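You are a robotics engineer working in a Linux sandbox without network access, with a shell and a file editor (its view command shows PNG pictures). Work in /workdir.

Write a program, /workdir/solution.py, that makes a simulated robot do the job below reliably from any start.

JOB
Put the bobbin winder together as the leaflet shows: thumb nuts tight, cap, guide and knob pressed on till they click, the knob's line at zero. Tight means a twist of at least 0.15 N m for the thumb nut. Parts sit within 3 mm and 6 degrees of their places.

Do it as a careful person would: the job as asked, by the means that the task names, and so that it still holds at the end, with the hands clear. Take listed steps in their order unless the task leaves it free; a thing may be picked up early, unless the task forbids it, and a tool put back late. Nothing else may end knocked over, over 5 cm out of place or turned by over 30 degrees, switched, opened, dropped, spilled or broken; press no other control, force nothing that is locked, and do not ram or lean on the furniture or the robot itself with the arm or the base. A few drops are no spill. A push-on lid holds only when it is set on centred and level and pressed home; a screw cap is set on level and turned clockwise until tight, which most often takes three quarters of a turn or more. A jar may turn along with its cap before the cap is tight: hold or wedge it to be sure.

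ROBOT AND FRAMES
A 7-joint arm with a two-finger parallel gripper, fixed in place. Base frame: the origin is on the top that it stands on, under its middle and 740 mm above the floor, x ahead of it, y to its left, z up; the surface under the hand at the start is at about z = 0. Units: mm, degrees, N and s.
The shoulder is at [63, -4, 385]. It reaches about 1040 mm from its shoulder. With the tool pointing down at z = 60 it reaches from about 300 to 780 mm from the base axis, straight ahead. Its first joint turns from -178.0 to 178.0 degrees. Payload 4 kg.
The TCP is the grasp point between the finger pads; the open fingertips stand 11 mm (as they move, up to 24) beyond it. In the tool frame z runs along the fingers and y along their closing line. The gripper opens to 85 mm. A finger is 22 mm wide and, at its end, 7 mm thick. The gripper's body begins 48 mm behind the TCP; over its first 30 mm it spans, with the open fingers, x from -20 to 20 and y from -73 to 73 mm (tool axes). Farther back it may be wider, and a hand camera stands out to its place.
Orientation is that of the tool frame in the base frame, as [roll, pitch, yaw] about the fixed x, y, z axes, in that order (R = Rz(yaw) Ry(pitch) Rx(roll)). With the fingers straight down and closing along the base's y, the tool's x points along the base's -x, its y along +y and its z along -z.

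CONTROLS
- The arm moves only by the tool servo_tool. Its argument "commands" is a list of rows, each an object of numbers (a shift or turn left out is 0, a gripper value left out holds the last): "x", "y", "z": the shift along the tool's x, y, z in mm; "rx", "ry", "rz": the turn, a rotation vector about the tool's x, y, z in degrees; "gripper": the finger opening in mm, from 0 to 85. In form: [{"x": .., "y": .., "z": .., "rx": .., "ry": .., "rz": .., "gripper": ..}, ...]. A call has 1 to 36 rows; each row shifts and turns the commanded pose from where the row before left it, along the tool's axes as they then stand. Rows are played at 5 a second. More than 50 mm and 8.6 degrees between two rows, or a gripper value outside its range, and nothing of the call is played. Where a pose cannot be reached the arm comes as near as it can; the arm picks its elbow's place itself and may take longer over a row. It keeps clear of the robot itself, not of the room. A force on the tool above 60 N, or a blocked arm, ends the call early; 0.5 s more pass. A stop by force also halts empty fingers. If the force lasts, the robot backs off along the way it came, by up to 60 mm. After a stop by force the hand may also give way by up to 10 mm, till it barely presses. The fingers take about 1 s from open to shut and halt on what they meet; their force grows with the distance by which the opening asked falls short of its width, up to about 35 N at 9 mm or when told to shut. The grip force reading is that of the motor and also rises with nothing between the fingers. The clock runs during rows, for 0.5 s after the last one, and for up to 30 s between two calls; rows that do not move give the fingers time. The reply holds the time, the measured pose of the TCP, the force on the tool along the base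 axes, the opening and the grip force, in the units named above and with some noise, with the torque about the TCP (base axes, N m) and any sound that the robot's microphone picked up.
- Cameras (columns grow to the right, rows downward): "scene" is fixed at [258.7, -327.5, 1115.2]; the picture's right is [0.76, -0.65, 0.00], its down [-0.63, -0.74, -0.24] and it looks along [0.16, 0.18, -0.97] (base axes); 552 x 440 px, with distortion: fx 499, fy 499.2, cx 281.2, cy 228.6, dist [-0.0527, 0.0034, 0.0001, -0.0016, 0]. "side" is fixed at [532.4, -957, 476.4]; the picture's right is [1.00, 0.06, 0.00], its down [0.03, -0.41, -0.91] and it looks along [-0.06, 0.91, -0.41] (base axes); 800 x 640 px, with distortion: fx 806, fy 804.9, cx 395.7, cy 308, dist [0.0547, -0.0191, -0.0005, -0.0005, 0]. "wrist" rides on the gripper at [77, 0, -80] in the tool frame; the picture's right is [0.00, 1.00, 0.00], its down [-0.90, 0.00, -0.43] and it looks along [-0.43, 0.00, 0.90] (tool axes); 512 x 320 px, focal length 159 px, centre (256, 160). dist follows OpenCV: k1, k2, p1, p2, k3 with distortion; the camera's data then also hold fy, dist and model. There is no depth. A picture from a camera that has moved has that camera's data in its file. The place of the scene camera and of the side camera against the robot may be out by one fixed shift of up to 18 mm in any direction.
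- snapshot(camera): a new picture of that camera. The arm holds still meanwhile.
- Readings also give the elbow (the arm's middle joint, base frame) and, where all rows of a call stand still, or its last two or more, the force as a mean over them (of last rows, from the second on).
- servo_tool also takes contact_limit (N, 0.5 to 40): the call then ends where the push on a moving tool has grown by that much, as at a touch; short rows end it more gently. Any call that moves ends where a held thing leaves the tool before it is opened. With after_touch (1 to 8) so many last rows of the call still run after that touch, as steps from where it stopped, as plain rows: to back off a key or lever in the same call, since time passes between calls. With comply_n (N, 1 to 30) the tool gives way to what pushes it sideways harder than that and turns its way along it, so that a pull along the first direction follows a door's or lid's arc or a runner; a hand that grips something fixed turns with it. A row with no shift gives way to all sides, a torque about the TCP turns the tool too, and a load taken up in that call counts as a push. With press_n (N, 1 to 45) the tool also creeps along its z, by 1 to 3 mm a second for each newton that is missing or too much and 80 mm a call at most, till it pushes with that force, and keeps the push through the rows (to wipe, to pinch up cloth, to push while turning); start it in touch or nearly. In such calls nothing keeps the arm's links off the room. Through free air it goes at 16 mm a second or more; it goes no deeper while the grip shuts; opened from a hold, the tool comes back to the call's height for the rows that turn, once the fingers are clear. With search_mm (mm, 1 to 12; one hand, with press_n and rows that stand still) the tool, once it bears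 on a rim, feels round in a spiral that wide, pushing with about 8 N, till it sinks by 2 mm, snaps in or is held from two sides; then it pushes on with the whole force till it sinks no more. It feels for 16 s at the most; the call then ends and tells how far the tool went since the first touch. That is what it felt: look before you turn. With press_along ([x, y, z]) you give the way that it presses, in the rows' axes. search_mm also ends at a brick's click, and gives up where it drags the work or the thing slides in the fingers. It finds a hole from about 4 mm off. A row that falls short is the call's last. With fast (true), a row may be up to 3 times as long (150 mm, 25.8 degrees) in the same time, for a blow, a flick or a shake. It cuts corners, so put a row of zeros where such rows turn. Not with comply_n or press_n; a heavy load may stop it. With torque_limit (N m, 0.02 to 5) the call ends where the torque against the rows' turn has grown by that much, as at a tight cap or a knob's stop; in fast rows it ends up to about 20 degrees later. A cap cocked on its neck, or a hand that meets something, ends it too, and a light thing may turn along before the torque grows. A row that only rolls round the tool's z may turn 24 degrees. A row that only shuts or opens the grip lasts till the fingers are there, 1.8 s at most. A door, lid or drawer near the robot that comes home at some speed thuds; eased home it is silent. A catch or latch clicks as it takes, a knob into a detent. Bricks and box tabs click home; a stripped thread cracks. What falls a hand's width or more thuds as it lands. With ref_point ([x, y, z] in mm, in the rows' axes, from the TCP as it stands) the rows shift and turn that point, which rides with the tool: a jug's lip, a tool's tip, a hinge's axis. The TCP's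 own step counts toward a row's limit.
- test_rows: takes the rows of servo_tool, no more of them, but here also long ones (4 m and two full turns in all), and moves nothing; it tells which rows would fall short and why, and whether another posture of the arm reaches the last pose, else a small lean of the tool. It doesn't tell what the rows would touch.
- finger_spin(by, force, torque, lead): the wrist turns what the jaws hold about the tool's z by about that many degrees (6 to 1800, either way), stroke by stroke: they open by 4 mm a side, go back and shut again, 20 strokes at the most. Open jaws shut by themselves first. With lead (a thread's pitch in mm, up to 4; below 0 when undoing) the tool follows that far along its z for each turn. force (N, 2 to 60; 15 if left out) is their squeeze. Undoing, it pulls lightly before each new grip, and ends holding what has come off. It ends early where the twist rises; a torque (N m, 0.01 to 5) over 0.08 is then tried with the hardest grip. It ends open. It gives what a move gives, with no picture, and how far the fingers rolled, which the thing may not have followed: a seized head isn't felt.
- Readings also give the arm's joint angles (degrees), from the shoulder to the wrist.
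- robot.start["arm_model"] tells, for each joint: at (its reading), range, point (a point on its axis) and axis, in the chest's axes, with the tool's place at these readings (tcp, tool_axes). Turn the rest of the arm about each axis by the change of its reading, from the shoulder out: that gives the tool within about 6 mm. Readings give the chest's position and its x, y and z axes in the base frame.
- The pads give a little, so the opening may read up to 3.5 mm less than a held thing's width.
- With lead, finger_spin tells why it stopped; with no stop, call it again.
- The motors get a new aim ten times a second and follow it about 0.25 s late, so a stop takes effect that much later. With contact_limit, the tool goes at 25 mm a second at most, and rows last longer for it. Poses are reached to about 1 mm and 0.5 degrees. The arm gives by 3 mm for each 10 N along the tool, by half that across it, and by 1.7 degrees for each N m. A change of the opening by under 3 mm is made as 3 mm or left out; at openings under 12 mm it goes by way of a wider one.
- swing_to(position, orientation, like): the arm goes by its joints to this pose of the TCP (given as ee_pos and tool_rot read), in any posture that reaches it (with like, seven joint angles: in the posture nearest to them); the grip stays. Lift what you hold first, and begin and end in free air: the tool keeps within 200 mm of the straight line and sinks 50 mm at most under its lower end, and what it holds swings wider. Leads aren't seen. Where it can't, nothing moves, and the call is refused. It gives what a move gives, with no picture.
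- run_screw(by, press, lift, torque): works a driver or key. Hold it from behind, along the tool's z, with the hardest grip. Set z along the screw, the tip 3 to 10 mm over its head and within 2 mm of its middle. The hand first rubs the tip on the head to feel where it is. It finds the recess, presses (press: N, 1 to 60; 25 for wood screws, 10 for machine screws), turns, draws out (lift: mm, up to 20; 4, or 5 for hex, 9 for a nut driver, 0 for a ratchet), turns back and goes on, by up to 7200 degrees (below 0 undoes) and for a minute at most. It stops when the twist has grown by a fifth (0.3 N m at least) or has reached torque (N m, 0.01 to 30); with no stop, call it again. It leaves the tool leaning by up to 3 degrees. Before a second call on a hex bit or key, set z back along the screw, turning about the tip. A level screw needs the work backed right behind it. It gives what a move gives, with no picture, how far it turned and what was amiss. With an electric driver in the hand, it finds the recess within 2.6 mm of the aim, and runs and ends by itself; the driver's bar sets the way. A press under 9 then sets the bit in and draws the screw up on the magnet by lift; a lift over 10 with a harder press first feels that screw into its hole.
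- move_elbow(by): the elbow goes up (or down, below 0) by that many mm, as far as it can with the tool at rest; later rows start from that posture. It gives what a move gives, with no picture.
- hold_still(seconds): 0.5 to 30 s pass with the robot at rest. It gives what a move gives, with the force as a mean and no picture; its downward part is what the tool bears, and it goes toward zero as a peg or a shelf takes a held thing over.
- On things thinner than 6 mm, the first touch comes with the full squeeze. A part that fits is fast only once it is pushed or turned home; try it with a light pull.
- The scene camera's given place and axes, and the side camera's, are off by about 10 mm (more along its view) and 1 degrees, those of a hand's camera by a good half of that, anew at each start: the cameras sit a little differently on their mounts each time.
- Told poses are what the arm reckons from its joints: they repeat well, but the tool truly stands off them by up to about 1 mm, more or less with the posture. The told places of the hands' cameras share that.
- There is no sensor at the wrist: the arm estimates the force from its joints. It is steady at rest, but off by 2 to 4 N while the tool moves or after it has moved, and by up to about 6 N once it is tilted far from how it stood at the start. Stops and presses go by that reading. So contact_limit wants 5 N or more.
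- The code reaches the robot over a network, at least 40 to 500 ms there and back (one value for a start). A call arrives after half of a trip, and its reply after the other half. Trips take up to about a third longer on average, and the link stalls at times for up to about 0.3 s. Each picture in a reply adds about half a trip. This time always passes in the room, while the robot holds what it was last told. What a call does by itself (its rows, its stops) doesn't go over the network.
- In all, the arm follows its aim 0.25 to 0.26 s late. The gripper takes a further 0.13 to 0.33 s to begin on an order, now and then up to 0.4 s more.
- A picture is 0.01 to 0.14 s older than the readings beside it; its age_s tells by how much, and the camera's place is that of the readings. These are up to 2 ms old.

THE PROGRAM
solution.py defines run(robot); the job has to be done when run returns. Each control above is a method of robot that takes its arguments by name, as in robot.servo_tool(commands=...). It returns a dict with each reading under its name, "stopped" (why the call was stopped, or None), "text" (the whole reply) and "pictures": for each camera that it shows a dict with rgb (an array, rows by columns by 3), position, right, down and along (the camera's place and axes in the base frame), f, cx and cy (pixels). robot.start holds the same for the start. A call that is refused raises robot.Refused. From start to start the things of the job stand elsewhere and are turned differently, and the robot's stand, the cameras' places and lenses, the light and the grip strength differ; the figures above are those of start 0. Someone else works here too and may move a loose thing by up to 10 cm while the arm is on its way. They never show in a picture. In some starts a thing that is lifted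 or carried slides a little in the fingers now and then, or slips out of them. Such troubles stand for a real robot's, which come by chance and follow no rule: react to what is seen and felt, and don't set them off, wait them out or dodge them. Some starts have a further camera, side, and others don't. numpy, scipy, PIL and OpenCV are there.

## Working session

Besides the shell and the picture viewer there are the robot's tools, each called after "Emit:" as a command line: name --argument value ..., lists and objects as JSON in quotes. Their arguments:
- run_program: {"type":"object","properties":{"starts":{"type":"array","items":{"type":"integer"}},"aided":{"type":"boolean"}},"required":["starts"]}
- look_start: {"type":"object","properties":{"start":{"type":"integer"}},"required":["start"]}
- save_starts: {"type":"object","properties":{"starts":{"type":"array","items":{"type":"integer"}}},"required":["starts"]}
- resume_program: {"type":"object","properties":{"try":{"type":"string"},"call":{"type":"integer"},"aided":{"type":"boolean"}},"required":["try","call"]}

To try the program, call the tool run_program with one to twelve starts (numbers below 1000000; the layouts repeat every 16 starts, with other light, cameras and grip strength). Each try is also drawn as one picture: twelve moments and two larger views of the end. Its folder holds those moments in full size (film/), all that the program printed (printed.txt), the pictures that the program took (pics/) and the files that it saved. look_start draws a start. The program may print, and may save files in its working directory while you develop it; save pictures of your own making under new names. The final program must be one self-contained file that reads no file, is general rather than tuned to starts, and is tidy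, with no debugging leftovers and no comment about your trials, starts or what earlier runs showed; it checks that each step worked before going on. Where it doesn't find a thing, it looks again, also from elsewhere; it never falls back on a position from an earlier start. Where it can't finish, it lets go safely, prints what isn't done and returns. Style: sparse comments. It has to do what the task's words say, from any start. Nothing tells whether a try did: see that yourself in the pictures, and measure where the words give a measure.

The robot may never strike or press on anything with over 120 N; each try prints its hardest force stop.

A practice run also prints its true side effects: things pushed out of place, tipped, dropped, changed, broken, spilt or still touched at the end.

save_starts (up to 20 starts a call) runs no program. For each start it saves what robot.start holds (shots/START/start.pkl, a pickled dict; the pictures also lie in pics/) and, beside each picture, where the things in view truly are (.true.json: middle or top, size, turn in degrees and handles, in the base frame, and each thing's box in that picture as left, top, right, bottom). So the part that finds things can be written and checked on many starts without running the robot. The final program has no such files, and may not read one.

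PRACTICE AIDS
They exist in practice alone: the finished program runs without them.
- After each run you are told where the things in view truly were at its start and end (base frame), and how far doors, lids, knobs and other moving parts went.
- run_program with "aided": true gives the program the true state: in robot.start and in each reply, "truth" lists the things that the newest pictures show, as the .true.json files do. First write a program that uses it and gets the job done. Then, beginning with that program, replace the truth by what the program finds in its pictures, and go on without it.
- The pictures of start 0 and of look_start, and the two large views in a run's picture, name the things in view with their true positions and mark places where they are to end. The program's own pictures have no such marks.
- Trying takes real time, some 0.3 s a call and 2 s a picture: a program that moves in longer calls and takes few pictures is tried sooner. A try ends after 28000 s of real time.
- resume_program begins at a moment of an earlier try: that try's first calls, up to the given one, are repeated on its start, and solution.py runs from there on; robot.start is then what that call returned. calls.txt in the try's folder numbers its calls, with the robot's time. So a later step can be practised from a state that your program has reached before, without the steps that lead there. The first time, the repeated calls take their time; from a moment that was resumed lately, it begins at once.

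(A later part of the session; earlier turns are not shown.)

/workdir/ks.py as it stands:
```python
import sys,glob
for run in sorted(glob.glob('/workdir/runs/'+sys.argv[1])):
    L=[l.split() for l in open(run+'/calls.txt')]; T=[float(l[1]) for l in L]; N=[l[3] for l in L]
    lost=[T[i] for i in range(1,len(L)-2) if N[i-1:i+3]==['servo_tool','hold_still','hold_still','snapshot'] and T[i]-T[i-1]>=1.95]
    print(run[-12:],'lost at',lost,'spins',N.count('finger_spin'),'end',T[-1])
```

Emit:
run_program --starts '[253,254,255,256,257,258,259,260,261,262,263,264]' --aided false

```text
start 253: the program ran to its end; ended at 1918 s after 827 calls; force stops 0; side effects: none; picture: runs/057_start253/film.png
truly, at the start (base frame, mm): winder housing middle [177.0, -438.0, 58.0], turned 8.0 degrees; tension base middle [561.0, -40.0, 5.0], turned -108.0 degrees; felt washer middle [375.0, 34.0, 26.0], turned -88.0 degrees; tension disc middle [373.0, 94.0, 26.0], turned -88.0 degrees; tension disc middle [377.0, -25.0, 26.0], turned -88.0 degrees; felt washer middle [379.0, -85.0, 26.0], turned -88.0 degrees; tension spring middle [79.0, -317.0, 8.0], turned -160.0 degrees; stop lever middle [222.0, -560.0, 5.0], turned -165.0 degrees; drive collar middle [321.0, -255.0, 5.0], turned -82.0 degrees; empty bobbin middle [145.0, -580.0, 6.0], turned -130.0 degrees; felt pad middle [248.0, -245.0, 5.0], turned 125.0 degrees; cone holder middle [266.0, 207.0, 21.0], turned 56.0 degrees; quilting thread cone middle [456.0, 163.0, 50.0], turned -176.0 degrees; square mast middle [371.0, 144.0, 89.0], turned -88.0 degrees; eyelet bar middle [431.0, -526.0, 14.0], turned 94.0 degrees; thumb nut middle [403.0, -185.0, 7.0], turned 34.0 degrees
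truly, at the end (base frame, mm): winder housing middle [177.0, -438.0, 58.0], turned 8.0 degrees; tension base middle [190.0, -472.0, 59.0], turned 95.0 degrees; felt washer middle [190.0, -472.0, 74.0], turned -157.0 degrees; tension disc middle [190.0, -472.0, 71.0], turned -128.0 degrees; tension disc middle [190.0, -471.0, 68.0], turned -173.0 degrees; felt washer middle [190.0, -471.0, 65.0], turned -158.0 degrees; tension spring middle [190.0, -472.0, 84.0], turned 117.0 degrees; stop lever middle [274.0, -408.0, 69.0], turned -82.0 degrees; drive collar middle [275.0, -461.0, 59.0], turned -105.0 degrees; empty bobbin middle [275.0, -462.0, 70.0], turned -2.0 degrees; felt pad middle [81.0, -420.0, 59.0], turned 60.0 degrees; cone holder middle [81.0, -420.0, 84.0], turned 64.0 degrees; quilting thread cone middle [80.0, -419.0, 113.0], turned -137.0 degrees; square mast middle [145.0, -410.0, 129.0], turned -82.0 degrees; eyelet bar middle [145.0, -410.0, 198.0], turned -171.0 degrees; thumb nut middle [190.0, -472.0, 99.0], turned -56.0 degrees
The bobbin winder is assembled.

start 254: the program ran to its end; ended at 1547 s after 727 calls; force stops 0; side effects: none; picture: runs/057_start254/film.png
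truly, at the start (base frame, mm): winder housing middle [520.0, -115.0, 58.0], turned 125.0 degrees; tension base middle [186.0, 164.0, 5.0], turned 138.0 degrees; felt washer middle [322.0, 223.0, 26.0], turned -45.0 degrees; tension disc middle [279.0, 265.0, 26.0], turned -45.0 degrees; tension disc middle [364.0, 180.0, 26.0], turned -45.0 degrees; felt washer middle [407.0, 138.0, 26.0], turned -45.0 degrees; tension spring middle [205.0, 238.0, 8.0], turned 69.0 degrees; stop lever middle [351.0, -212.0, 5.0], turned 81.0 degrees; drive collar middle [336.0, -126.0, 5.0], turned -148.0 degrees; empty bobbin middle [458.0, -304.0, 6.0], turned -90.0 degrees; felt pad middle [377.0, 304.0, 5.0], turned -84.0 degrees; cone holder middle [344.0, 1.0, 21.0], turned -177.0 degrees; quilting thread cone middle [464.0, 357.0, 50.0], turned -113.0 degrees; square mast middle [244.0, 301.0, 89.0], turned -45.0 degrees; eyelet bar middle [768.0, -256.0, 14.0], turned -40.0 degrees; thumb nut middle [224.0, 3.0, 7.0], turned 52.0 degrees
truly, at the end (base frame, mm): winder housing middle [520.0, -115.0, 58.0], turned 125.0 degrees; tension base middle [545.0, -87.0, 59.0], turned -54.0 degrees; felt washer middle [544.0, -87.0, 74.0], turned -99.0 degrees; tension disc middle [545.0, -87.0, 71.0], turned -56.0 degrees; tension disc middle [544.0, -87.0, 68.0], turned -86.0 degrees; felt washer middle [545.0, -87.0, 65.0], turned -71.0 degrees; tension spring middle [545.0, -88.0, 84.0], turned -106.0 degrees; stop lever middle [449.0, -41.0, 69.0], turned 35.0 degrees; drive collar middle [497.0, -16.0, 59.0], turned -112.0 degrees; empty bobbin middle [497.0, -16.0, 70.0], turned -10.0 degrees; felt pad middle [546.0, -208.0, 59.0], turned -114.0 degrees; cone holder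 middle [547.0, -208.0, 84.0], turned 167.0 degrees; quilting thread cone middle [547.0, -209.0, 113.0], turned -32.0 degrees; square mast middle [509.0, -155.0, 129.0], turned 35.0 degrees; eyelet bar middle [509.0, -155.0, 198.0], turned -55.0 degrees; thumb nut middle [433.0, -53.0, 81.0], turned 6.0 degrees
The bobbin winder is assembled.

start 255: the program ran to its end; ended at 2459 s after 1074 calls; force stops 0; side effects: none; picture: runs/057_start255/film.png
truly, at the start (base frame, mm): winder housing middle [156.0, -243.0, 58.0], turned -178.0 degrees; tension base middle [340.0, -305.0, 5.0], turned 85.0 degrees; felt washer middle [368.0, 62.0, 26.0], turned -89.0 degrees; tension disc middle [368.0, 122.0, 26.0], turned -89.0 degrees; tension disc middle [369.0, 2.0, 26.0], turned -89.0 degrees; felt washer middle [370.0, -58.0, 26.0], turned -89.0 degrees; tension spring middle [466.0, -38.0, 8.0], turned 87.0 degrees; stop lever middle [382.0, -455.0, 5.0], turned 59.0 degrees; drive collar middle [216.0, -409.0, 5.0], turned 28.0 degrees; empty bobbin middle [40.0, -479.0, 6.0], turned 52.0 degrees; felt pad middle [360.0, -200.0, 5.0], turned 115.0 degrees; cone holder middle [219.0, -103.0, 21.0], turned -27.0 degrees; quilting thread cone middle [277.0, 130.0, 50.0], turned -93.0 degrees; square mast middle [367.0, 172.0, 89.0], turned -89.0 degrees; eyelet bar middle [401.0, -663.0, 14.0], turned -18.0 degrees; thumb nut middle [285.0, -49.0, 7.0], turned 88.0 degrees
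truly, at the end (base frame, mm): winder housing middle [156.0, -244.0, 58.0], turned -178.0 degrees; tension base middle [147.0, -208.0, 59.0], turned 58.0 degrees; felt washer middle [146.0, -208.0, 74.0], turned -178.0 degrees; tension disc middle [147.0, -208.0, 71.0], turned -118.0 degrees; tension disc middle [147.0, -208.0, 68.0], turned -158.0 degrees; felt washer middle [147.0, -208.0, 65.0], turned -148.0 degrees; tension spring middle [146.0, -208.0, 84.0], turned -2.0 degrees; stop lever middle [57.0, -263.0, 69.0], turned 92.0 degrees; drive collar middle [61.0, -209.0, 59.0], turned 16.0 degrees; empty bobbin middle [61.0, -209.0, 70.0], turned 54.0 degrees; felt pad middle [248.0, -272.0, 59.0], turned 122.0 degrees; cone holder middle [249.0, -273.0, 84.0], turned -70.0 degrees; quilting thread cone middle [249.0, -272.0, 113.0], turned -106.0 degrees; square mast middle [184.0, -275.0, 129.0], turned 2.0 degrees; eyelet bar middle [184.0, -275.0, 198.0], turned -178.0 degrees; thumb nut middle [146.0, -208.0, 99.0], turned -9.0 degrees
The bobbin winder is assembled.

start 256: the program ran to its end; ended at 1613 s after 788 calls; force stops 0; side effects: none; picture: runs/057_start256/film.png
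truly, at the start (base frame, mm): winder housing middle [469.0, -42.0, 58.0], turned -60.0 degrees; tension base middle [259.0, 50.0, 5.0], turned 10.0 degrees; felt washer middle [308.0, 298.0, 26.0], turned -48.0 degrees; tension disc middle [268.0, 343.0, 26.0], turned -48.0 degrees; tension disc middle [348.0, 254.0, 26.0], turned -48.0 degrees; felt washer middle [388.0, 210.0, 26.0], turned -48.0 degrees; tension spring middle [93.0, 229.0, 8.0], turned -38.0 degrees; stop lever middle [390.0, -186.0, 5.0], turned 74.0 degrees; drive collar middle [645.0, -422.0, 5.0], turned 98.0 degrees; empty bobbin middle [566.0, -261.0, 6.0], turned -62.0 degrees; felt pad middle [216.0, -55.0, 5.0], turned -105.0 degrees; cone holder middle [227.0, 459.0, 21.0], turned -94.0 degrees; quilting thread cone middle [195.0, 274.0, 50.0], turned 43.0 degrees; square mast middle [234.0, 380.0, 89.0], turned -48.0 degrees; eyelet bar middle [643.0, -13.0, 14.0], turned -55.0 degrees; thumb nut middle [237.0, 193.0, 7.0], turned 100.0 degrees
truly, at the end (base frame, mm): winder housing middle [469.0, -42.0, 58.0], turned -60.0 degrees; tension base middle [443.0, -67.0, 59.0], turned 31.0 degrees; felt washer middle [442.0, -67.0, 74.0], turned -120.0 degrees; tension disc middle [443.0, -67.0, 71.0], turned -60.0 degrees; tension disc middle [443.0, -67.0, 68.0], turned -104.0 degrees; felt washer middle [443.0, -67.0, 65.0], turned -89.0 degrees; tension spring middle [442.0, -67.0, 84.0], turned -143.0 degrees; stop lever middle [533.0, -121.0, 69.0], turned -150.0 degrees; drive collar middle [484.0, -142.0, 59.0], turned -6.0 degrees; empty bobbin middle [484.0, -142.0, 70.0], turned 89.0 degrees; felt pad middle [451.0, 54.0, 59.0], turned -69.0 degrees; cone holder middle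 [450.0, 54.0, 84.0], turned -93.0 degrees; quilting thread cone middle [449.0, 53.0, 113.0], turned 14.0 degrees; square mast middle [484.0, -3.0, 129.0], turned 121.0 degrees; eyelet bar middle [483.0, -3.0, 198.0], turned -60.0 degrees; thumb nut middle [551.0, -111.0, 81.0], turned 31.0 degrees
The bobbin winder is assembled.

start 257: the program ran to its end; ended at 1960 s after 992 calls; force stops 0; side effects: none; picture: runs/057_start257/film.png
truly, at the start (base frame, mm): winder housing middle [527.0, -38.0, 58.0], turned 132.0 degrees; tension base middle [325.0, -24.0, 5.0], turned -119.0 degrees; felt washer middle [298.0, 210.0, 26.0], turned -42.0 degrees; tension disc middle [254.0, 251.0, 26.0], turned -42.0 degrees; tension disc middle [342.0, 170.0, 26.0], turned -42.0 degrees; felt washer middle [387.0, 129.0, 26.0], turned -42.0 degrees; tension spring middle [335.0, 347.0, 8.0], turned -126.0 degrees; stop lever middle [445.0, -131.0, 5.0], turned 179.0 degrees; drive collar middle [671.0, -326.0, 5.0], turned 165.0 degrees; empty bobbin middle [531.0, -237.0, 6.0], turned 65.0 degrees; felt pad middle [303.0, -208.0, 5.0], turned 139.0 degrees; cone holder middle [357.0, -73.0, 21.0], turned 126.0 degrees; quilting thread cone middle [177.0, 388.0, 50.0], turned 175.0 degrees; square mast middle [217.0, 285.0, 89.0], turned -42.0 degrees; eyelet bar middle [517.0, -455.0, 14.0], turned 49.0 degrees; thumb nut middle [292.0, 67.0, 7.0], turned -7.0 degrees
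truly, at the end (base frame, mm): winder housing middle [527.0, -38.0, 58.0], turned 132.0 degrees; tension base middle [549.0, -8.0, 59.0], turned -93.0 degrees; felt washer middle [549.0, -7.0, 74.0], turned -94.0 degrees; tension disc middle [549.0, -8.0, 71.0], turned -48.0 degrees; tension disc middle [549.0, -8.0, 68.0], turned -78.0 degrees; felt washer middle [549.0, -8.0, 65.0], turned -45.0 degrees; tension spring middle [549.0, -8.0, 84.0], turned 169.0 degrees; stop lever middle [450.0, 27.0, 69.0], turned 41.0 degrees; drive collar middle [493.0, 58.0, 59.0], turned -4.0 degrees; empty bobbin middle [493.0, 58.0, 70.0], turned 18.0 degrees; felt pad middle [564.0, -128.0, 59.0], turned 180.0 degrees; cone holder middle [564.0, -127.0, 84.0], turned 120.0 degrees; quilting thread cone middle [564.0, -127.0, 113.0], turned 172.0 degrees; square mast middle [521.0, -80.0, 129.0], turned -48.0 degrees; eyelet bar middle [521.0, -80.0, 198.0], turned -48.0 degrees; thumb nut middle [434.0, 13.0, 81.0], turned 163.0 degrees
The bobbin winder is assembled.

start 258: the program ran to its end; ended at 1675 s after 769 calls; force stops 0; side effects: none; picture: runs/057_start258/film.png
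truly, at the start (base frame, mm): winder housing middle [413.0, -109.0, 58.0], turned -42.0 degrees; tension base middle [243.0, -172.0, 5.0], turned 176.0 degrees; felt washer middle [312.0, 186.0, 26.0], turned -42.0 degrees; tension disc middle [267.0, 226.0, 26.0], turned -42.0 degrees; tension disc middle [357.0, 146.0, 26.0], turned -42.0 degrees; felt washer middle [401.0, 106.0, 26.0], turned -42.0 degrees; tension spring middle [315.0, -277.0, 8.0], turned 100.0 degrees; stop lever middle [774.0, -360.0, 5.0], turned 69.0 degrees; drive collar middle [639.0, -101.0, 5.0], turned -43.0 degrees; empty bobbin middle [419.0, -305.0, 6.0], turned 6.0 degrees; felt pad middle [519.0, -15.0, 5.0], turned 137.0 degrees; cone holder middle [434.0, 52.0, 21.0], turned 119.0 degrees; quilting thread cone middle [107.0, 333.0, 50.0], turned -90.0 degrees; square mast middle [230.0, 259.0, 89.0], turned -42.0 degrees; eyelet bar middle [798.0, -189.0, 14.0], turned 114.0 degrees; thumb nut middle [294.0, 41.0, 7.0], turned -74.0 degrees
truly, at the end (base frame, mm): winder housing middle [413.0, -109.0, 58.0], turned -42.0 degrees; tension base middle [395.0, -141.0, 59.0], turned -166.0 degrees; felt washer middle [395.0, -141.0, 74.0], turned -102.0 degrees; tension disc middle [395.0, -141.0, 71.0], turned -72.0 degrees; tension disc middle [395.0, -140.0, 68.0], turned -102.0 degrees; felt washer middle [395.0, -141.0, 65.0], turned -88.0 degrees; tension spring middle [395.0, -142.0, 84.0], turned 118.0 degrees; stop lever middle [497.0, -165.0, 69.0], turned -133.0 degrees; drive collar middle [457.0, -201.0, 59.0], turned 111.0 degrees; empty bobbin middle [456.0, -200.0, 70.0], turned -50.0 degrees; felt pad middle [367.0, -24.0, 59.0], turned 126.0 degrees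; cone holder middle [367.0, -24.0, 84.0], turned 107.0 degrees; quilting thread cone middle [368.0, -23.0, 113.0], turned -102.0 degrees; square mast middle [415.0, -67.0, 129.0], turned -132.0 degrees; eyelet bar middle [415.0, -68.0, 198.0], turned -42.0 degrees; thumb nut middle [511.0, -150.0, 81.0], turned 13.0 degrees
The bobbin winder is assembled.

start 259: the program ran to its end; ended at 1593 s after 761 calls; force stops 0; side effects: none; picture: runs/057_start259/film.png
truly, at the start (base frame, mm): winder housing middle [450.0, -81.0, 58.0], turned -46.0 degrees; tension base middle [273.0, -126.0, 5.0], turned 160.0 degrees; felt washer middle [328.0, 220.0, 26.0], turned -47.0 degrees; tension disc middle [287.0, 264.0, 26.0], turned -47.0 degrees; tension disc middle [368.0, 176.0, 26.0], turned -47.0 degrees; felt washer middle [409.0, 132.0, 26.0], turned -47.0 degrees; tension spring middle [458.0, 282.0, 8.0], turned -120.0 degrees; stop lever middle [528.0, 87.0, 5.0], turned -27.0 degrees; drive collar middle [737.0, -209.0, 5.0], turned 125.0 degrees; empty bobbin middle [673.0, -346.0, 6.0], turned -50.0 degrees; felt pad middle [356.0, -233.0, 5.0], turned -74.0 degrees; cone holder middle [527.0, 7.0, 21.0], turned -136.0 degrees; quilting thread cone middle [225.0, 404.0, 50.0], turned 169.0 degrees; square mast middle [253.0, 301.0, 89.0], turned -47.0 degrees; eyelet bar middle [851.0, -151.0, 14.0], turned 180.0 degrees; thumb nut middle [234.0, 29.0, 7.0], turned -82.0 degrees
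truly, at the end (base frame, mm): winder housing middle [450.0, -81.0, 58.0], turned -46.0 degrees; tension base middle [429.0, -112.0, 59.0], turned 173.0 degrees; felt washer middle [430.0, -111.0, 74.0], turned -109.0 degrees; tension disc middle [430.0, -112.0, 71.0], turned -62.0 degrees; tension disc middle [429.0, -112.0, 68.0], turned -94.0 degrees; felt washer middle [429.0, -112.0, 65.0], turned -94.0 degrees; tension spring middle [429.0, -111.0, 84.0], turned 43.0 degrees; stop lever middle [531.0, -143.0, 69.0], turned -137.0 degrees; drive collar middle [488.0, -175.0, 59.0], turned 2.0 degrees; empty bobbin middle [488.0, -175.0, 70.0], turned -156.0 degrees; felt pad middle [410.0, 8.0, 59.0], turned -48.0 degrees; cone holder middle [409.0, 8.0, 84.0], turned 73.0 degrees; quilting thread cone middle [410.0, 8.0, 113.0], turned -111.0 degrees; square mast middle [455.0, -39.0, 129.0], turned -46.0 degrees; eyelet bar middle [455.0, -39.0, 198.0], turned 133.0 degrees; thumb nut middle [545.0, -128.0, 81.0], turned -133.0 degrees
The bobbin winder is assembled.

start 260: the program ran to its end; ended at 1563 s after 741 calls; force stops 0; side effects: none; picture: runs/057_start260/film.png
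truly, at the start (base frame, mm): winder housing middle [431.0, -92.0, 58.0], turned -45.0 degrees; tension base middle [249.0, 28.0, 5.0], turned -46.0 degrees; felt washer middle [303.0, 223.0, 26.0], turned -47.0 degrees; tension disc middle [262.0, 267.0, 26.0], turned -47.0 degrees; tension disc middle [344.0, 179.0, 26.0], turned -47.0 degrees; felt washer middle [385.0, 135.0, 26.0], turned -47.0 degrees; tension spring middle [484.0, 35.0, 8.0], turned 140.0 degrees; stop lever middle [409.0, -305.0, 5.0], turned -78.0 degrees; drive collar middle [658.0, -342.0, 5.0], turned -153.0 degrees; empty bobbin middle [588.0, -175.0, 6.0], turned -18.0 degrees; felt pad middle [381.0, 318.0, 5.0], turned -95.0 degrees; cone holder middle [263.0, -151.0, 21.0], turned 42.0 degrees; quilting thread cone middle [175.0, 378.0, 50.0], turned -76.0 degrees; square mast middle [228.0, 303.0, 89.0], turned -47.0 degrees; eyelet bar middle [802.0, -225.0, 14.0], turned -123.0 degrees; thumb nut middle [171.0, -13.0, 7.0], turned -113.0 degrees
truly, at the end (base frame, mm): winder housing middle [431.0, -92.0, 58.0], turned -45.0 degrees; tension base middle [411.0, -123.0, 59.0], turned -91.0 degrees; felt washer middle [410.0, -123.0, 74.0], turned -106.0 degrees; tension disc middle [411.0, -123.0, 71.0], turned -61.0 degrees; tension disc middle [411.0, -123.0, 68.0], turned -91.0 degrees; felt washer middle [411.0, -123.0, 65.0], turned -91.0 degrees; tension spring middle [411.0, -124.0, 84.0], turned -25.0 degrees; stop lever middle [512.0, -153.0, 69.0], turned -136.0 degrees; drive collar middle [470.0, -185.0, 59.0], turned -154.0 degrees; empty bobbin middle [470.0, -185.0, 70.0], turned -109.0 degrees; felt pad middle [388.0, -4.0, 59.0], turned -135.0 degrees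; cone holder middle [390.0, -4.0, 84.0], turned 72.0 degrees; quilting thread cone middle [389.0, -4.0, 113.0], turned -61.0 degrees; square mast middle [435.0, -50.0, 129.0], turned -45.0 degrees; eyelet bar middle [435.0, -51.0, 198.0], turned -45.0 degrees; thumb nut middle [411.0, -123.0, 99.0], turned 160.0 degrees
The bobbin winder is assembled.

start 261: the program ran to its end; ended at 1531 s after 789 calls; force stops 0; side effects: none; picture: runs/057_start261/film.png
truly, at the start (base frame, mm): winder housing middle [486.0, -62.0, 58.0], turned 124.0 degrees; tension base middle [426.0, 157.0, 5.0], turned 66.0 degrees; felt washer middle [269.0, 282.0, 26.0], turned -44.0 degrees; tension disc middle [226.0, 323.0, 26.0], turned -44.0 degrees; tension disc middle [313.0, 241.0, 26.0], turned -44.0 degrees; felt washer middle [356.0, 199.0, 26.0], turned -44.0 degrees; tension spring middle [383.0, 279.0, 8.0], turned 18.0 degrees; stop lever middle [509.0, -380.0, 5.0], turned 86.0 degrees; drive collar middle [599.0, 20.0, 5.0], turned -77.0 degrees; empty bobbin middle [374.0, -335.0, 6.0], turned -115.0 degrees; felt pad middle [323.0, 97.0, 5.0], turned 55.0 degrees; cone holder middle [232.0, 219.0, 21.0], turned -173.0 degrees; quilting thread cone middle [25.0, 325.0, 50.0], turned 19.0 degrees; square mast middle [189.0, 358.0, 89.0], turned -44.0 degrees; eyelet bar middle [727.0, -199.0, 14.0], turned 109.0 degrees; thumb nut middle [178.0, 74.0, 7.0], turned -49.0 degrees
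truly, at the end (base frame, mm): winder housing middle [486.0, -62.0, 58.0], turned 124.0 degrees; tension base middle [512.0, -36.0, 59.0], turned 25.0 degrees; felt washer middle [511.0, -36.0, 74.0], turned -102.0 degrees; tension disc middle [511.0, -36.0, 71.0], turned -57.0 degrees; tension disc middle [512.0, -36.0, 68.0], turned -102.0 degrees; felt washer middle [512.0, -35.0, 65.0], turned -87.0 degrees; tension spring middle [511.0, -36.0, 84.0], turned -23.0 degrees; stop lever middle [418.0, 12.0, 69.0], turned 34.0 degrees; drive collar middle [466.0, 37.0, 59.0], turned -57.0 degrees; empty bobbin middle [466.0, 37.0, 70.0], turned -65.0 degrees; felt pad middle [509.0, -157.0, 59.0], turned 47.0 degrees; cone holder middle [510.0, -157.0, 84.0], turned 115.0 degrees; quilting thread cone middle [510.0, -157.0, 113.0], turned -6.0 degrees; square mast middle [474.0, -103.0, 129.0], turned 124.0 degrees; eyelet bar middle [474.0, -103.0, 198.0], turned 123.0 degrees; thumb nut middle [511.0, -36.0, 99.0], turned 23.0 degrees
The bobbin winder is assembled.

start 262: the program ran to its end; ended at 1799 s after 821 calls; force stops 0; side effects: none; picture: runs/057_start262/film.png
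truly, at the start (base frame, mm): winder housing middle [613.0, -87.0, 58.0], turned 127.0 degrees; tension base middle [324.0, 316.0, 5.0], turned -138.0 degrees; felt washer middle [286.0, 258.0, 26.0], turned -45.0 degrees; tension disc middle [244.0, 301.0, 26.0], turned -45.0 degrees; tension disc middle [329.0, 216.0, 26.0], turned -45.0 degrees; felt washer middle [371.0, 173.0, 26.0], turned -45.0 degrees; tension spring middle [137.0, 257.0, 8.0], turned -86.0 degrees; stop lever middle [423.0, -332.0, 5.0], turned -80.0 degrees; drive collar middle [536.0, 91.0, 5.0], turned -37.0 degrees; empty bobbin middle [440.0, -270.0, 6.0], turned -113.0 degrees; felt pad middle [372.0, 68.0, 5.0], turned -143.0 degrees; cone holder middle [203.0, 5.0, 21.0], turned -163.0 degrees; quilting thread cone middle [63.0, 284.0, 50.0], turned 76.0 degrees; square mast middle [208.0, 336.0, 89.0], turned -45.0 degrees; eyelet bar middle [699.0, -437.0, 14.0], turned -121.0 degrees; thumb nut middle [290.0, 22.0, 7.0], turned 59.0 degrees
truly, at the end (base frame, mm): winder housing middle [613.0, -87.0, 58.0], turned 127.0 degrees; tension base middle [637.0, -60.0, 59.0], turned 138.0 degrees; felt washer middle [637.0, -59.0, 74.0], turned -100.0 degrees; tension disc middle [638.0, -60.0, 71.0], turned -54.0 degrees; tension disc middle [636.0, -59.0, 68.0], turned -98.0 degrees; felt washer middle [636.0, -59.0, 65.0], turned -84.0 degrees; tension spring middle [638.0, -60.0, 84.0], turned 104.0 degrees; stop lever middle [540.0, -17.0, 69.0], turned 37.0 degrees; drive collar middle [587.0, 10.0, 59.0], turned 59.0 degrees; empty bobbin middle [587.0, 10.0, 70.0], turned -92.0 degrees; felt pad middle [642.0, -180.0, 59.0], turned 125.0 degrees; cone holder middle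 [642.0, -180.0, 84.0], turned -126.0 degrees; quilting thread cone middle [642.0, -180.0, 113.0], turned -172.0 degrees; square mast middle [604.0, -128.0, 129.0], turned -54.0 degrees; eyelet bar middle [604.0, -128.0, 198.0], turned -54.0 degrees; thumb nut middle [637.0, -59.0, 99.0], turned 26.0 degrees
The bobbin winder is assembled.

start 263: the program ran to its end; ended at 1845 s after 843 calls; force stops 0; side effects: none; picture: runs/057_start263/film.png
truly, at the start (base frame, mm): winder housing middle [444.0, 320.0, 58.0], turned -92.0 degrees; tension base middle [558.0, 326.0, 5.0], turned -63.0 degrees; felt washer middle [764.0, 120.0, 26.0], turned -177.0 degrees; tension disc middle [823.0, 123.0, 26.0], turned -177.0 degrees; tension disc middle [704.0, 117.0, 26.0], turned -177.0 degrees; felt washer middle [644.0, 114.0, 26.0], turned -177.0 degrees; tension spring middle [687.0, 25.0, 8.0], turned -47.0 degrees; stop lever middle [2.0, 260.0, 5.0], turned 180.0 degrees; drive collar middle [322.0, 245.0, 5.0], turned 95.0 degrees; empty bobbin middle [283.0, 379.0, 6.0], turned -76.0 degrees; felt pad middle [506.0, 75.0, 5.0], turned -88.0 degrees; cone holder middle [821.0, 328.0, 21.0], turned -102.0 degrees; quilting thread cone middle [608.0, 226.0, 50.0], turned 15.0 degrees; square mast middle [873.0, 126.0, 89.0], turned -177.0 degrees; eyelet bar middle [233.0, 145.0, 14.0], turned -135.0 degrees; thumb nut middle [679.0, 265.0, 7.0], turned 179.0 degrees
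truly, at the end (base frame, mm): winder housing middle [444.0, 320.0, 58.0], turned -92.0 degrees; tension base middle [407.0, 313.0, 59.0], turned 25.0 degrees; felt washer middle [408.0, 314.0, 74.0], turned 102.0 degrees; tension disc middle [407.0, 313.0, 71.0], turned -78.0 degrees; tension disc middle [407.0, 313.0, 68.0], turned -32.0 degrees; felt washer middle [407.0, 314.0, 65.0], turned -78.0 degrees; tension spring middle [407.0, 314.0, 84.0], turned -110.0 degrees; stop lever middle [455.0, 219.0, 69.0], turned 178.0 degrees; drive collar middle [402.0, 228.0, 59.0], turned 106.0 degrees; empty bobbin middle [402.0, 228.0, 70.0], turned 41.0 degrees; felt pad middle [480.0, 410.0, 59.0], turned 87.0 degrees; cone holder middle [480.0, 411.0, 84.0], turned 31.0 degrees; quilting thread cone middle [480.0, 411.0, 113.0], turned 148.0 degrees; square mast middle [476.0, 346.0, 129.0], turned -93.0 degrees; eyelet bar middle [476.0, 346.0, 198.0], turned -93.0 degrees; thumb nut middle [407.0, 313.0, 99.0], turned -91.0 degrees
The bobbin winder is assembled.

start 264: the program ran to its end; ended at 1570 s after 761 calls; force stops 0; side effects: none; picture: runs/057_start264/film.png
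truly, at the start (base frame, mm): winder housing middle [496.0, -124.0, 58.0], turned 46.0 degrees; tension base middle [255.0, -204.0, 5.0], turned 118.0 degrees; felt washer middle [286.0, 187.0, 26.0], turned -45.0 degrees; tension disc middle [244.0, 230.0, 26.0], turned -45.0 degrees; tension disc middle [329.0, 145.0, 26.0], turned -45.0 degrees; felt washer middle [371.0, 103.0, 26.0], turned -45.0 degrees; tension spring middle [438.0, 3.0, 8.0], turned -111.0 degrees; stop lever middle [391.0, -29.0, 5.0], turned 126.0 degrees; drive collar middle [592.0, -351.0, 5.0], turned -156.0 degrees; empty bobbin middle [319.0, -345.0, 6.0], turned -88.0 degrees; felt pad middle [191.0, -61.0, 5.0], turned 84.0 degrees; cone holder middle [506.0, 38.0, 21.0], turned -74.0 degrees; quilting thread cone middle [329.0, 405.0, 50.0], turned -79.0 degrees; square mast middle [208.0, 265.0, 89.0], turned -45.0 degrees; eyelet bar middle [808.0, -201.0, 14.0], turned 161.0 degrees; thumb nut middle [202.0, 105.0, 7.0], turned 137.0 degrees
truly, at the end (base frame, mm): winder housing middle [496.0, -124.0, 58.0], turned 46.0 degrees; tension base middle [528.0, -144.0, 59.0], turned 148.0 degrees; felt washer middle [528.0, -143.0, 74.0], turned -105.0 degrees; tension disc middle [528.0, -143.0, 71.0], turned -60.0 degrees; tension disc middle [527.0, -144.0, 68.0], turned -90.0 degrees; felt washer middle [527.0, -144.0, 65.0], turned -75.0 degrees; tension spring middle [527.0, -144.0, 84.0], turned -81.0 degrees; stop lever middle [555.0, -42.0, 69.0], turned -45.0 degrees; drive collar middle [589.0, -83.0, 59.0], turned 68.0 degrees; empty bobbin middle [589.0, -84.0, 70.0], turned -179.0 degrees; felt pad middle [409.0, -168.0, 59.0], turned 85.0 degrees; cone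 holder middle [409.0, -168.0, 84.0], turned 31.0 degrees; quilting thread cone middle [410.0, -168.0, 113.0], turned 41.0 degrees; square mast middle [454.0, -122.0, 129.0], turned -134.0 degrees; eyelet bar middle [454.0, -121.0, 198.0], turned -134.0 degrees; thumb nut middle [527.0, -143.0, 99.0], turned 51.0 degrees
The bobbin winder is assembled.
```

```bash
cd /workdir && export OMP_NUM_THREADS=1; python ks.py '057_*'; cat runs/057_start253/printed.txt | head; ls runs/057_start253; timeout 550 python kf.py '057_*' && cp v/a.png v/kf57.png
```

```text
057_start253 lost at [] spins 6 end 1917.8
057_start254 lost at [] spins 6 end 1546.8
057_start255 lost at [507.5, 1618.5] spins 17 end 2458.8
057_start256 lost at [201.4] spins 6 end 1612.8
057_start257 lost at [936.4, 1015.0, 1675.7] spins 6 end 1960.0
057_start258 lost at [] spins 6 end 1674.5
057_start259 lost at [] spins 6 end 1593.1
057_start260 lost at [] spins 6 end 1563.2
057_start261 lost at [] spins 6 end 1530.6
057_start262 lost at [] spins 6 end 1798.4
057_start263 lost at [1002.0, 1480.8] spins 6 end 1844.5
057_start264 lost at [] spins 6 end 1569.9
The bobbin winder is assembled.
calls.txt
film
film.png
pics
printed.txt
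solution.py
057_start253 housing [ 176. -437.    0.] 8 line -0.2@0.5 -0.8@0.8 -0.1@0.7 -0.2@0.9
057_start254 housing [ 520. -113.   -0.] 125 line -0.7@0.7 1.2@0.9 0.2@0.9 -0.1@1.1
057_start255 housing [ 154. -244.   -0.] -178 line -1.8@0.8 -6.3@0.9 -0.7@1.1 -1.0@1.0
057_start256 housing [470. -42.  -0.] -60 line 0.4@0.9 -1.0@0.8 -1.4@1.1 -0.7@1.3
057_start257 housing [526. -37.  -0.] 131 line 0.2@1.0 0.4@0.8 0.0@1.1 0.0@1.2
057_start258 housing [ 413. -108.   -0.] -42 line -0.4@0.8 -0.6@1.1 -1.3@1.2 -0.5@1.4
057_start259 housing [450. -81.  -0.] -46 line 0.1@0.9 0.8@0.9 1.3@1.0 0.3@0.7
057_start260 housing [432. -93.  -0.] -45 line 0.7@0.7 0.4@1.0 1.2@1.0 1.4@1.0
057_start261 housing [486. -63.  -0.] 124 line -0.2@0.8 -0.1@0.7 -0.1@0.9 -0.9@0.8
057_start262 housing [613. -88.  -0.] 127 line 2.2@0.7 0.1@1.0 -0.1@1.2 0.6@1.3
057_start263 housing [443. 320.  -0.] -92 line -0.6@0.7 -0.6@0.9 -0.2@0.8 -0.7@1.1
057_start264 housing [ 496. -124.    0.] 45 line -0.2@0.8 -1.0@0.7 -1.6@0.8 -1.4@0.9
```

```bash
cd /workdir && export OMP_NUM_THREADS=1; timeout 570 python kg.py '057_*' && cp v/a.png v/kg57.png
```

```text
253 nut +0.2 q0.66 | cap +0.2 q0.73 | nut +0.2 q0.74 | guide +0.5 q0.59 | knob +1.5 q0.71
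254 nut +0.4 q0.64 | cap +1.0 q0.79 | nut +1.0 q0.75 | guide +0.4 q0.59 | knob +0.9 q0.71
255 nut +0.8 q0.68 | cap +1.5 q0.60 | nut +0.6 q0.71 | guide +1.0 q0.56 | knob +1.2 q0.59
256 nut -0.4 q0.71 | cap -0.4 q0.79 | nut -0.2 q0.62 | guide +0.2 q0.67 | knob +0.7 q0.84
257 nut -0.3 q0.70 | cap +0.1 q0.82 | nut +0.3 q0.60 | guide +0.6 q0.48 | knob +0.5 q0.83
258 nut -0.2 q0.57 | cap -1.0 q0.76 | nut -0.5 q0.72 | guide +0.3 q0.53 | knob +0.7 q0.77
259 nut -0.8 q0.59 | cap +1.1 q0.79 | nut +0.2 q0.65 | guide -0.2 q0.67 | knob +1.0 q0.71
260 nut +0.0 q0.62 | cap +0.3 q0.80 | nut -0.4 q0.64 | guide +0.3 q0.66 | knob +0.6 q0.83
261 nut -0.1 q0.71 | cap +0.3 q0.75 | nut +0.8 q0.39 | guide +2.7 q0.26 | knob +1.3 q0.77
262 nut +0.4 q0.79 | cap +0.5 q0.76 | nut +0.6 q0.60 | guide +2.9 q0.42 | knob +1.6 q0.87
263 nut -0.1 q0.74 | cap +0.1 q0.83 | nut +0.2 q0.66 | guide +0.1 q0.68 | knob +1.8 q0.88
264 nut +0.1 q0.72 | cap +0.2 q0.72 | nut -0.1 q0.64 | guide -0.0 q0.37 | knob +0.9 q0.82
```

View /workdir/v/kf57.png

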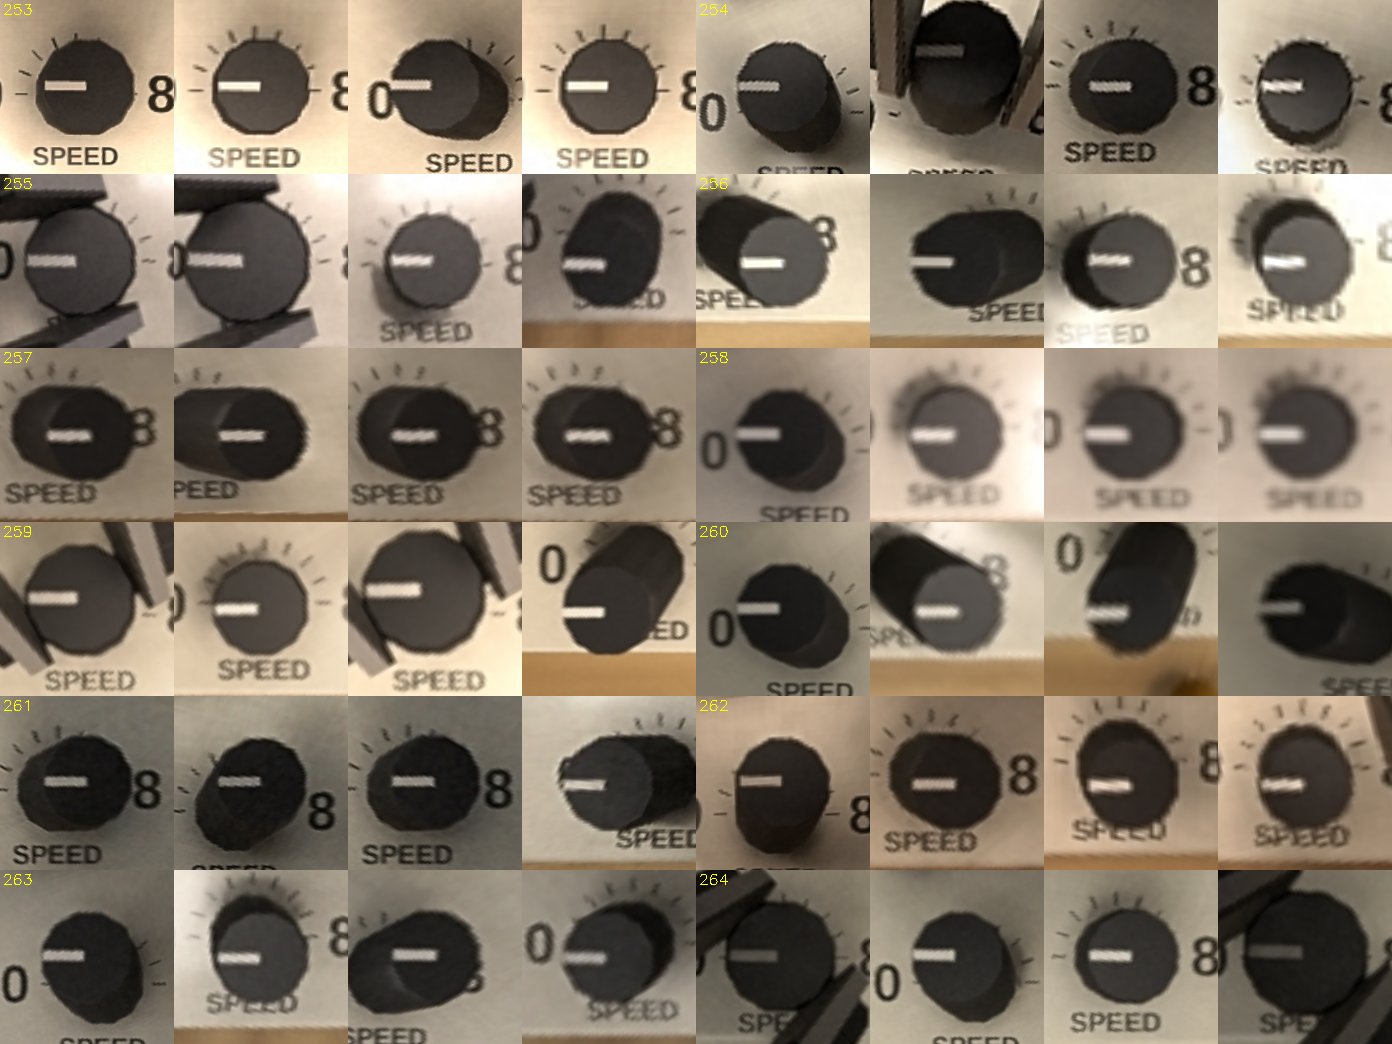

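View /workdir/v/kg57.png

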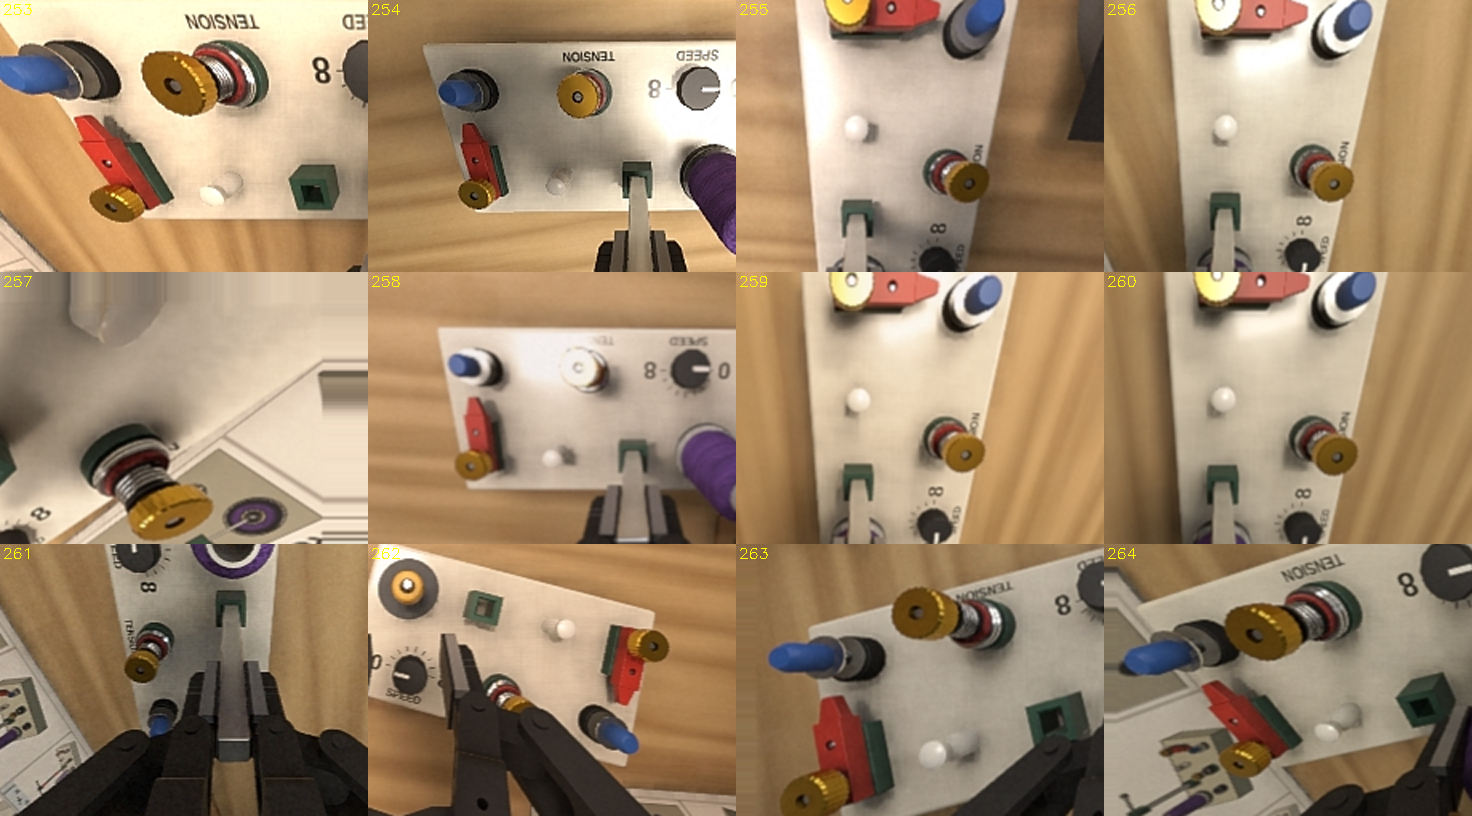

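```bash
cd /workdir && grep -n "finger_spin" runs/057_start255/calls.txt; head -5 runs/057_start255/calls.txt; cat show.py
```

```text
356:356 631.4 s finger_spin
381:381 749.2 s finger_spin
382:382 750.8 s finger_spin
406:406 846.1 s finger_spin
407:407 847.7 s finger_spin
431:431 962.3 s finger_spin
432:432 963.6 s finger_spin
457:457 1050.9 s finger_spin
482:482 1158.7 s finger_spin
483:483 1223.5 s finger_spin
484:484 1225.1 s finger_spin
509:509 1325.4 s finger_spin
510:510 1327.0 s finger_spin
535:535 1411.7 s finger_spin
799:799 1883.6 s finger_spin
800:800 1945.4 s finger_spin
801:801 1998.9 s finger_spin
1 0.9 s servo_tool
2 3.5 s swing_to
3 4.7 s hold_still
4 4.9 s snapshot
5 7.8 s swing_to
"""python show.py RUN t0 t1 [scale] [cols] [crop]: montage of wrist pictures of a run between two times"""
import sys,pickle,glob,numpy as np,cv2
run=glob.glob(f'/workdir/runs/{sys.argv[1]}')[0]; LOG,state=pickle.load(open(run+'/views.pkl','rb'))
t0,t1=float(sys.argv[2]),float(sys.argv[3]); sc=float(sys.argv[4]) if len(sys.argv)>4 else 1; cols=int(sys.argv[5]) if len(sys.argv)>5 else 3
crop=int(sys.argv[6]) if len(sys.argv)>6 else 0
ims=[]
for e in LOG:
    if t0<=e['time']<=t1:
        im=np.asarray(e['picture']['rgb'])[...,2::-1].copy()
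        if crop: im=im[max(0,195-crop):195+crop,256-crop:256+crop]
        im=cv2.resize(im,None,fx=sc,fy=sc,interpolation=cv2.INTER_CUBIC)
        cv2.putText(im,f"{e['time']:.0f} g{e['gap']:.0f}",(3,14),0,.5,(0,255,255),1); ims.append(im)
while len(ims)%cols: ims.append(ims[0]*0)
cv2.imwrite('/workdir/v/show.png',np.vstack([np.hstack(ims[i:i+cols]) for i in range(0,len(ims),cols)])); print(len(ims))
```

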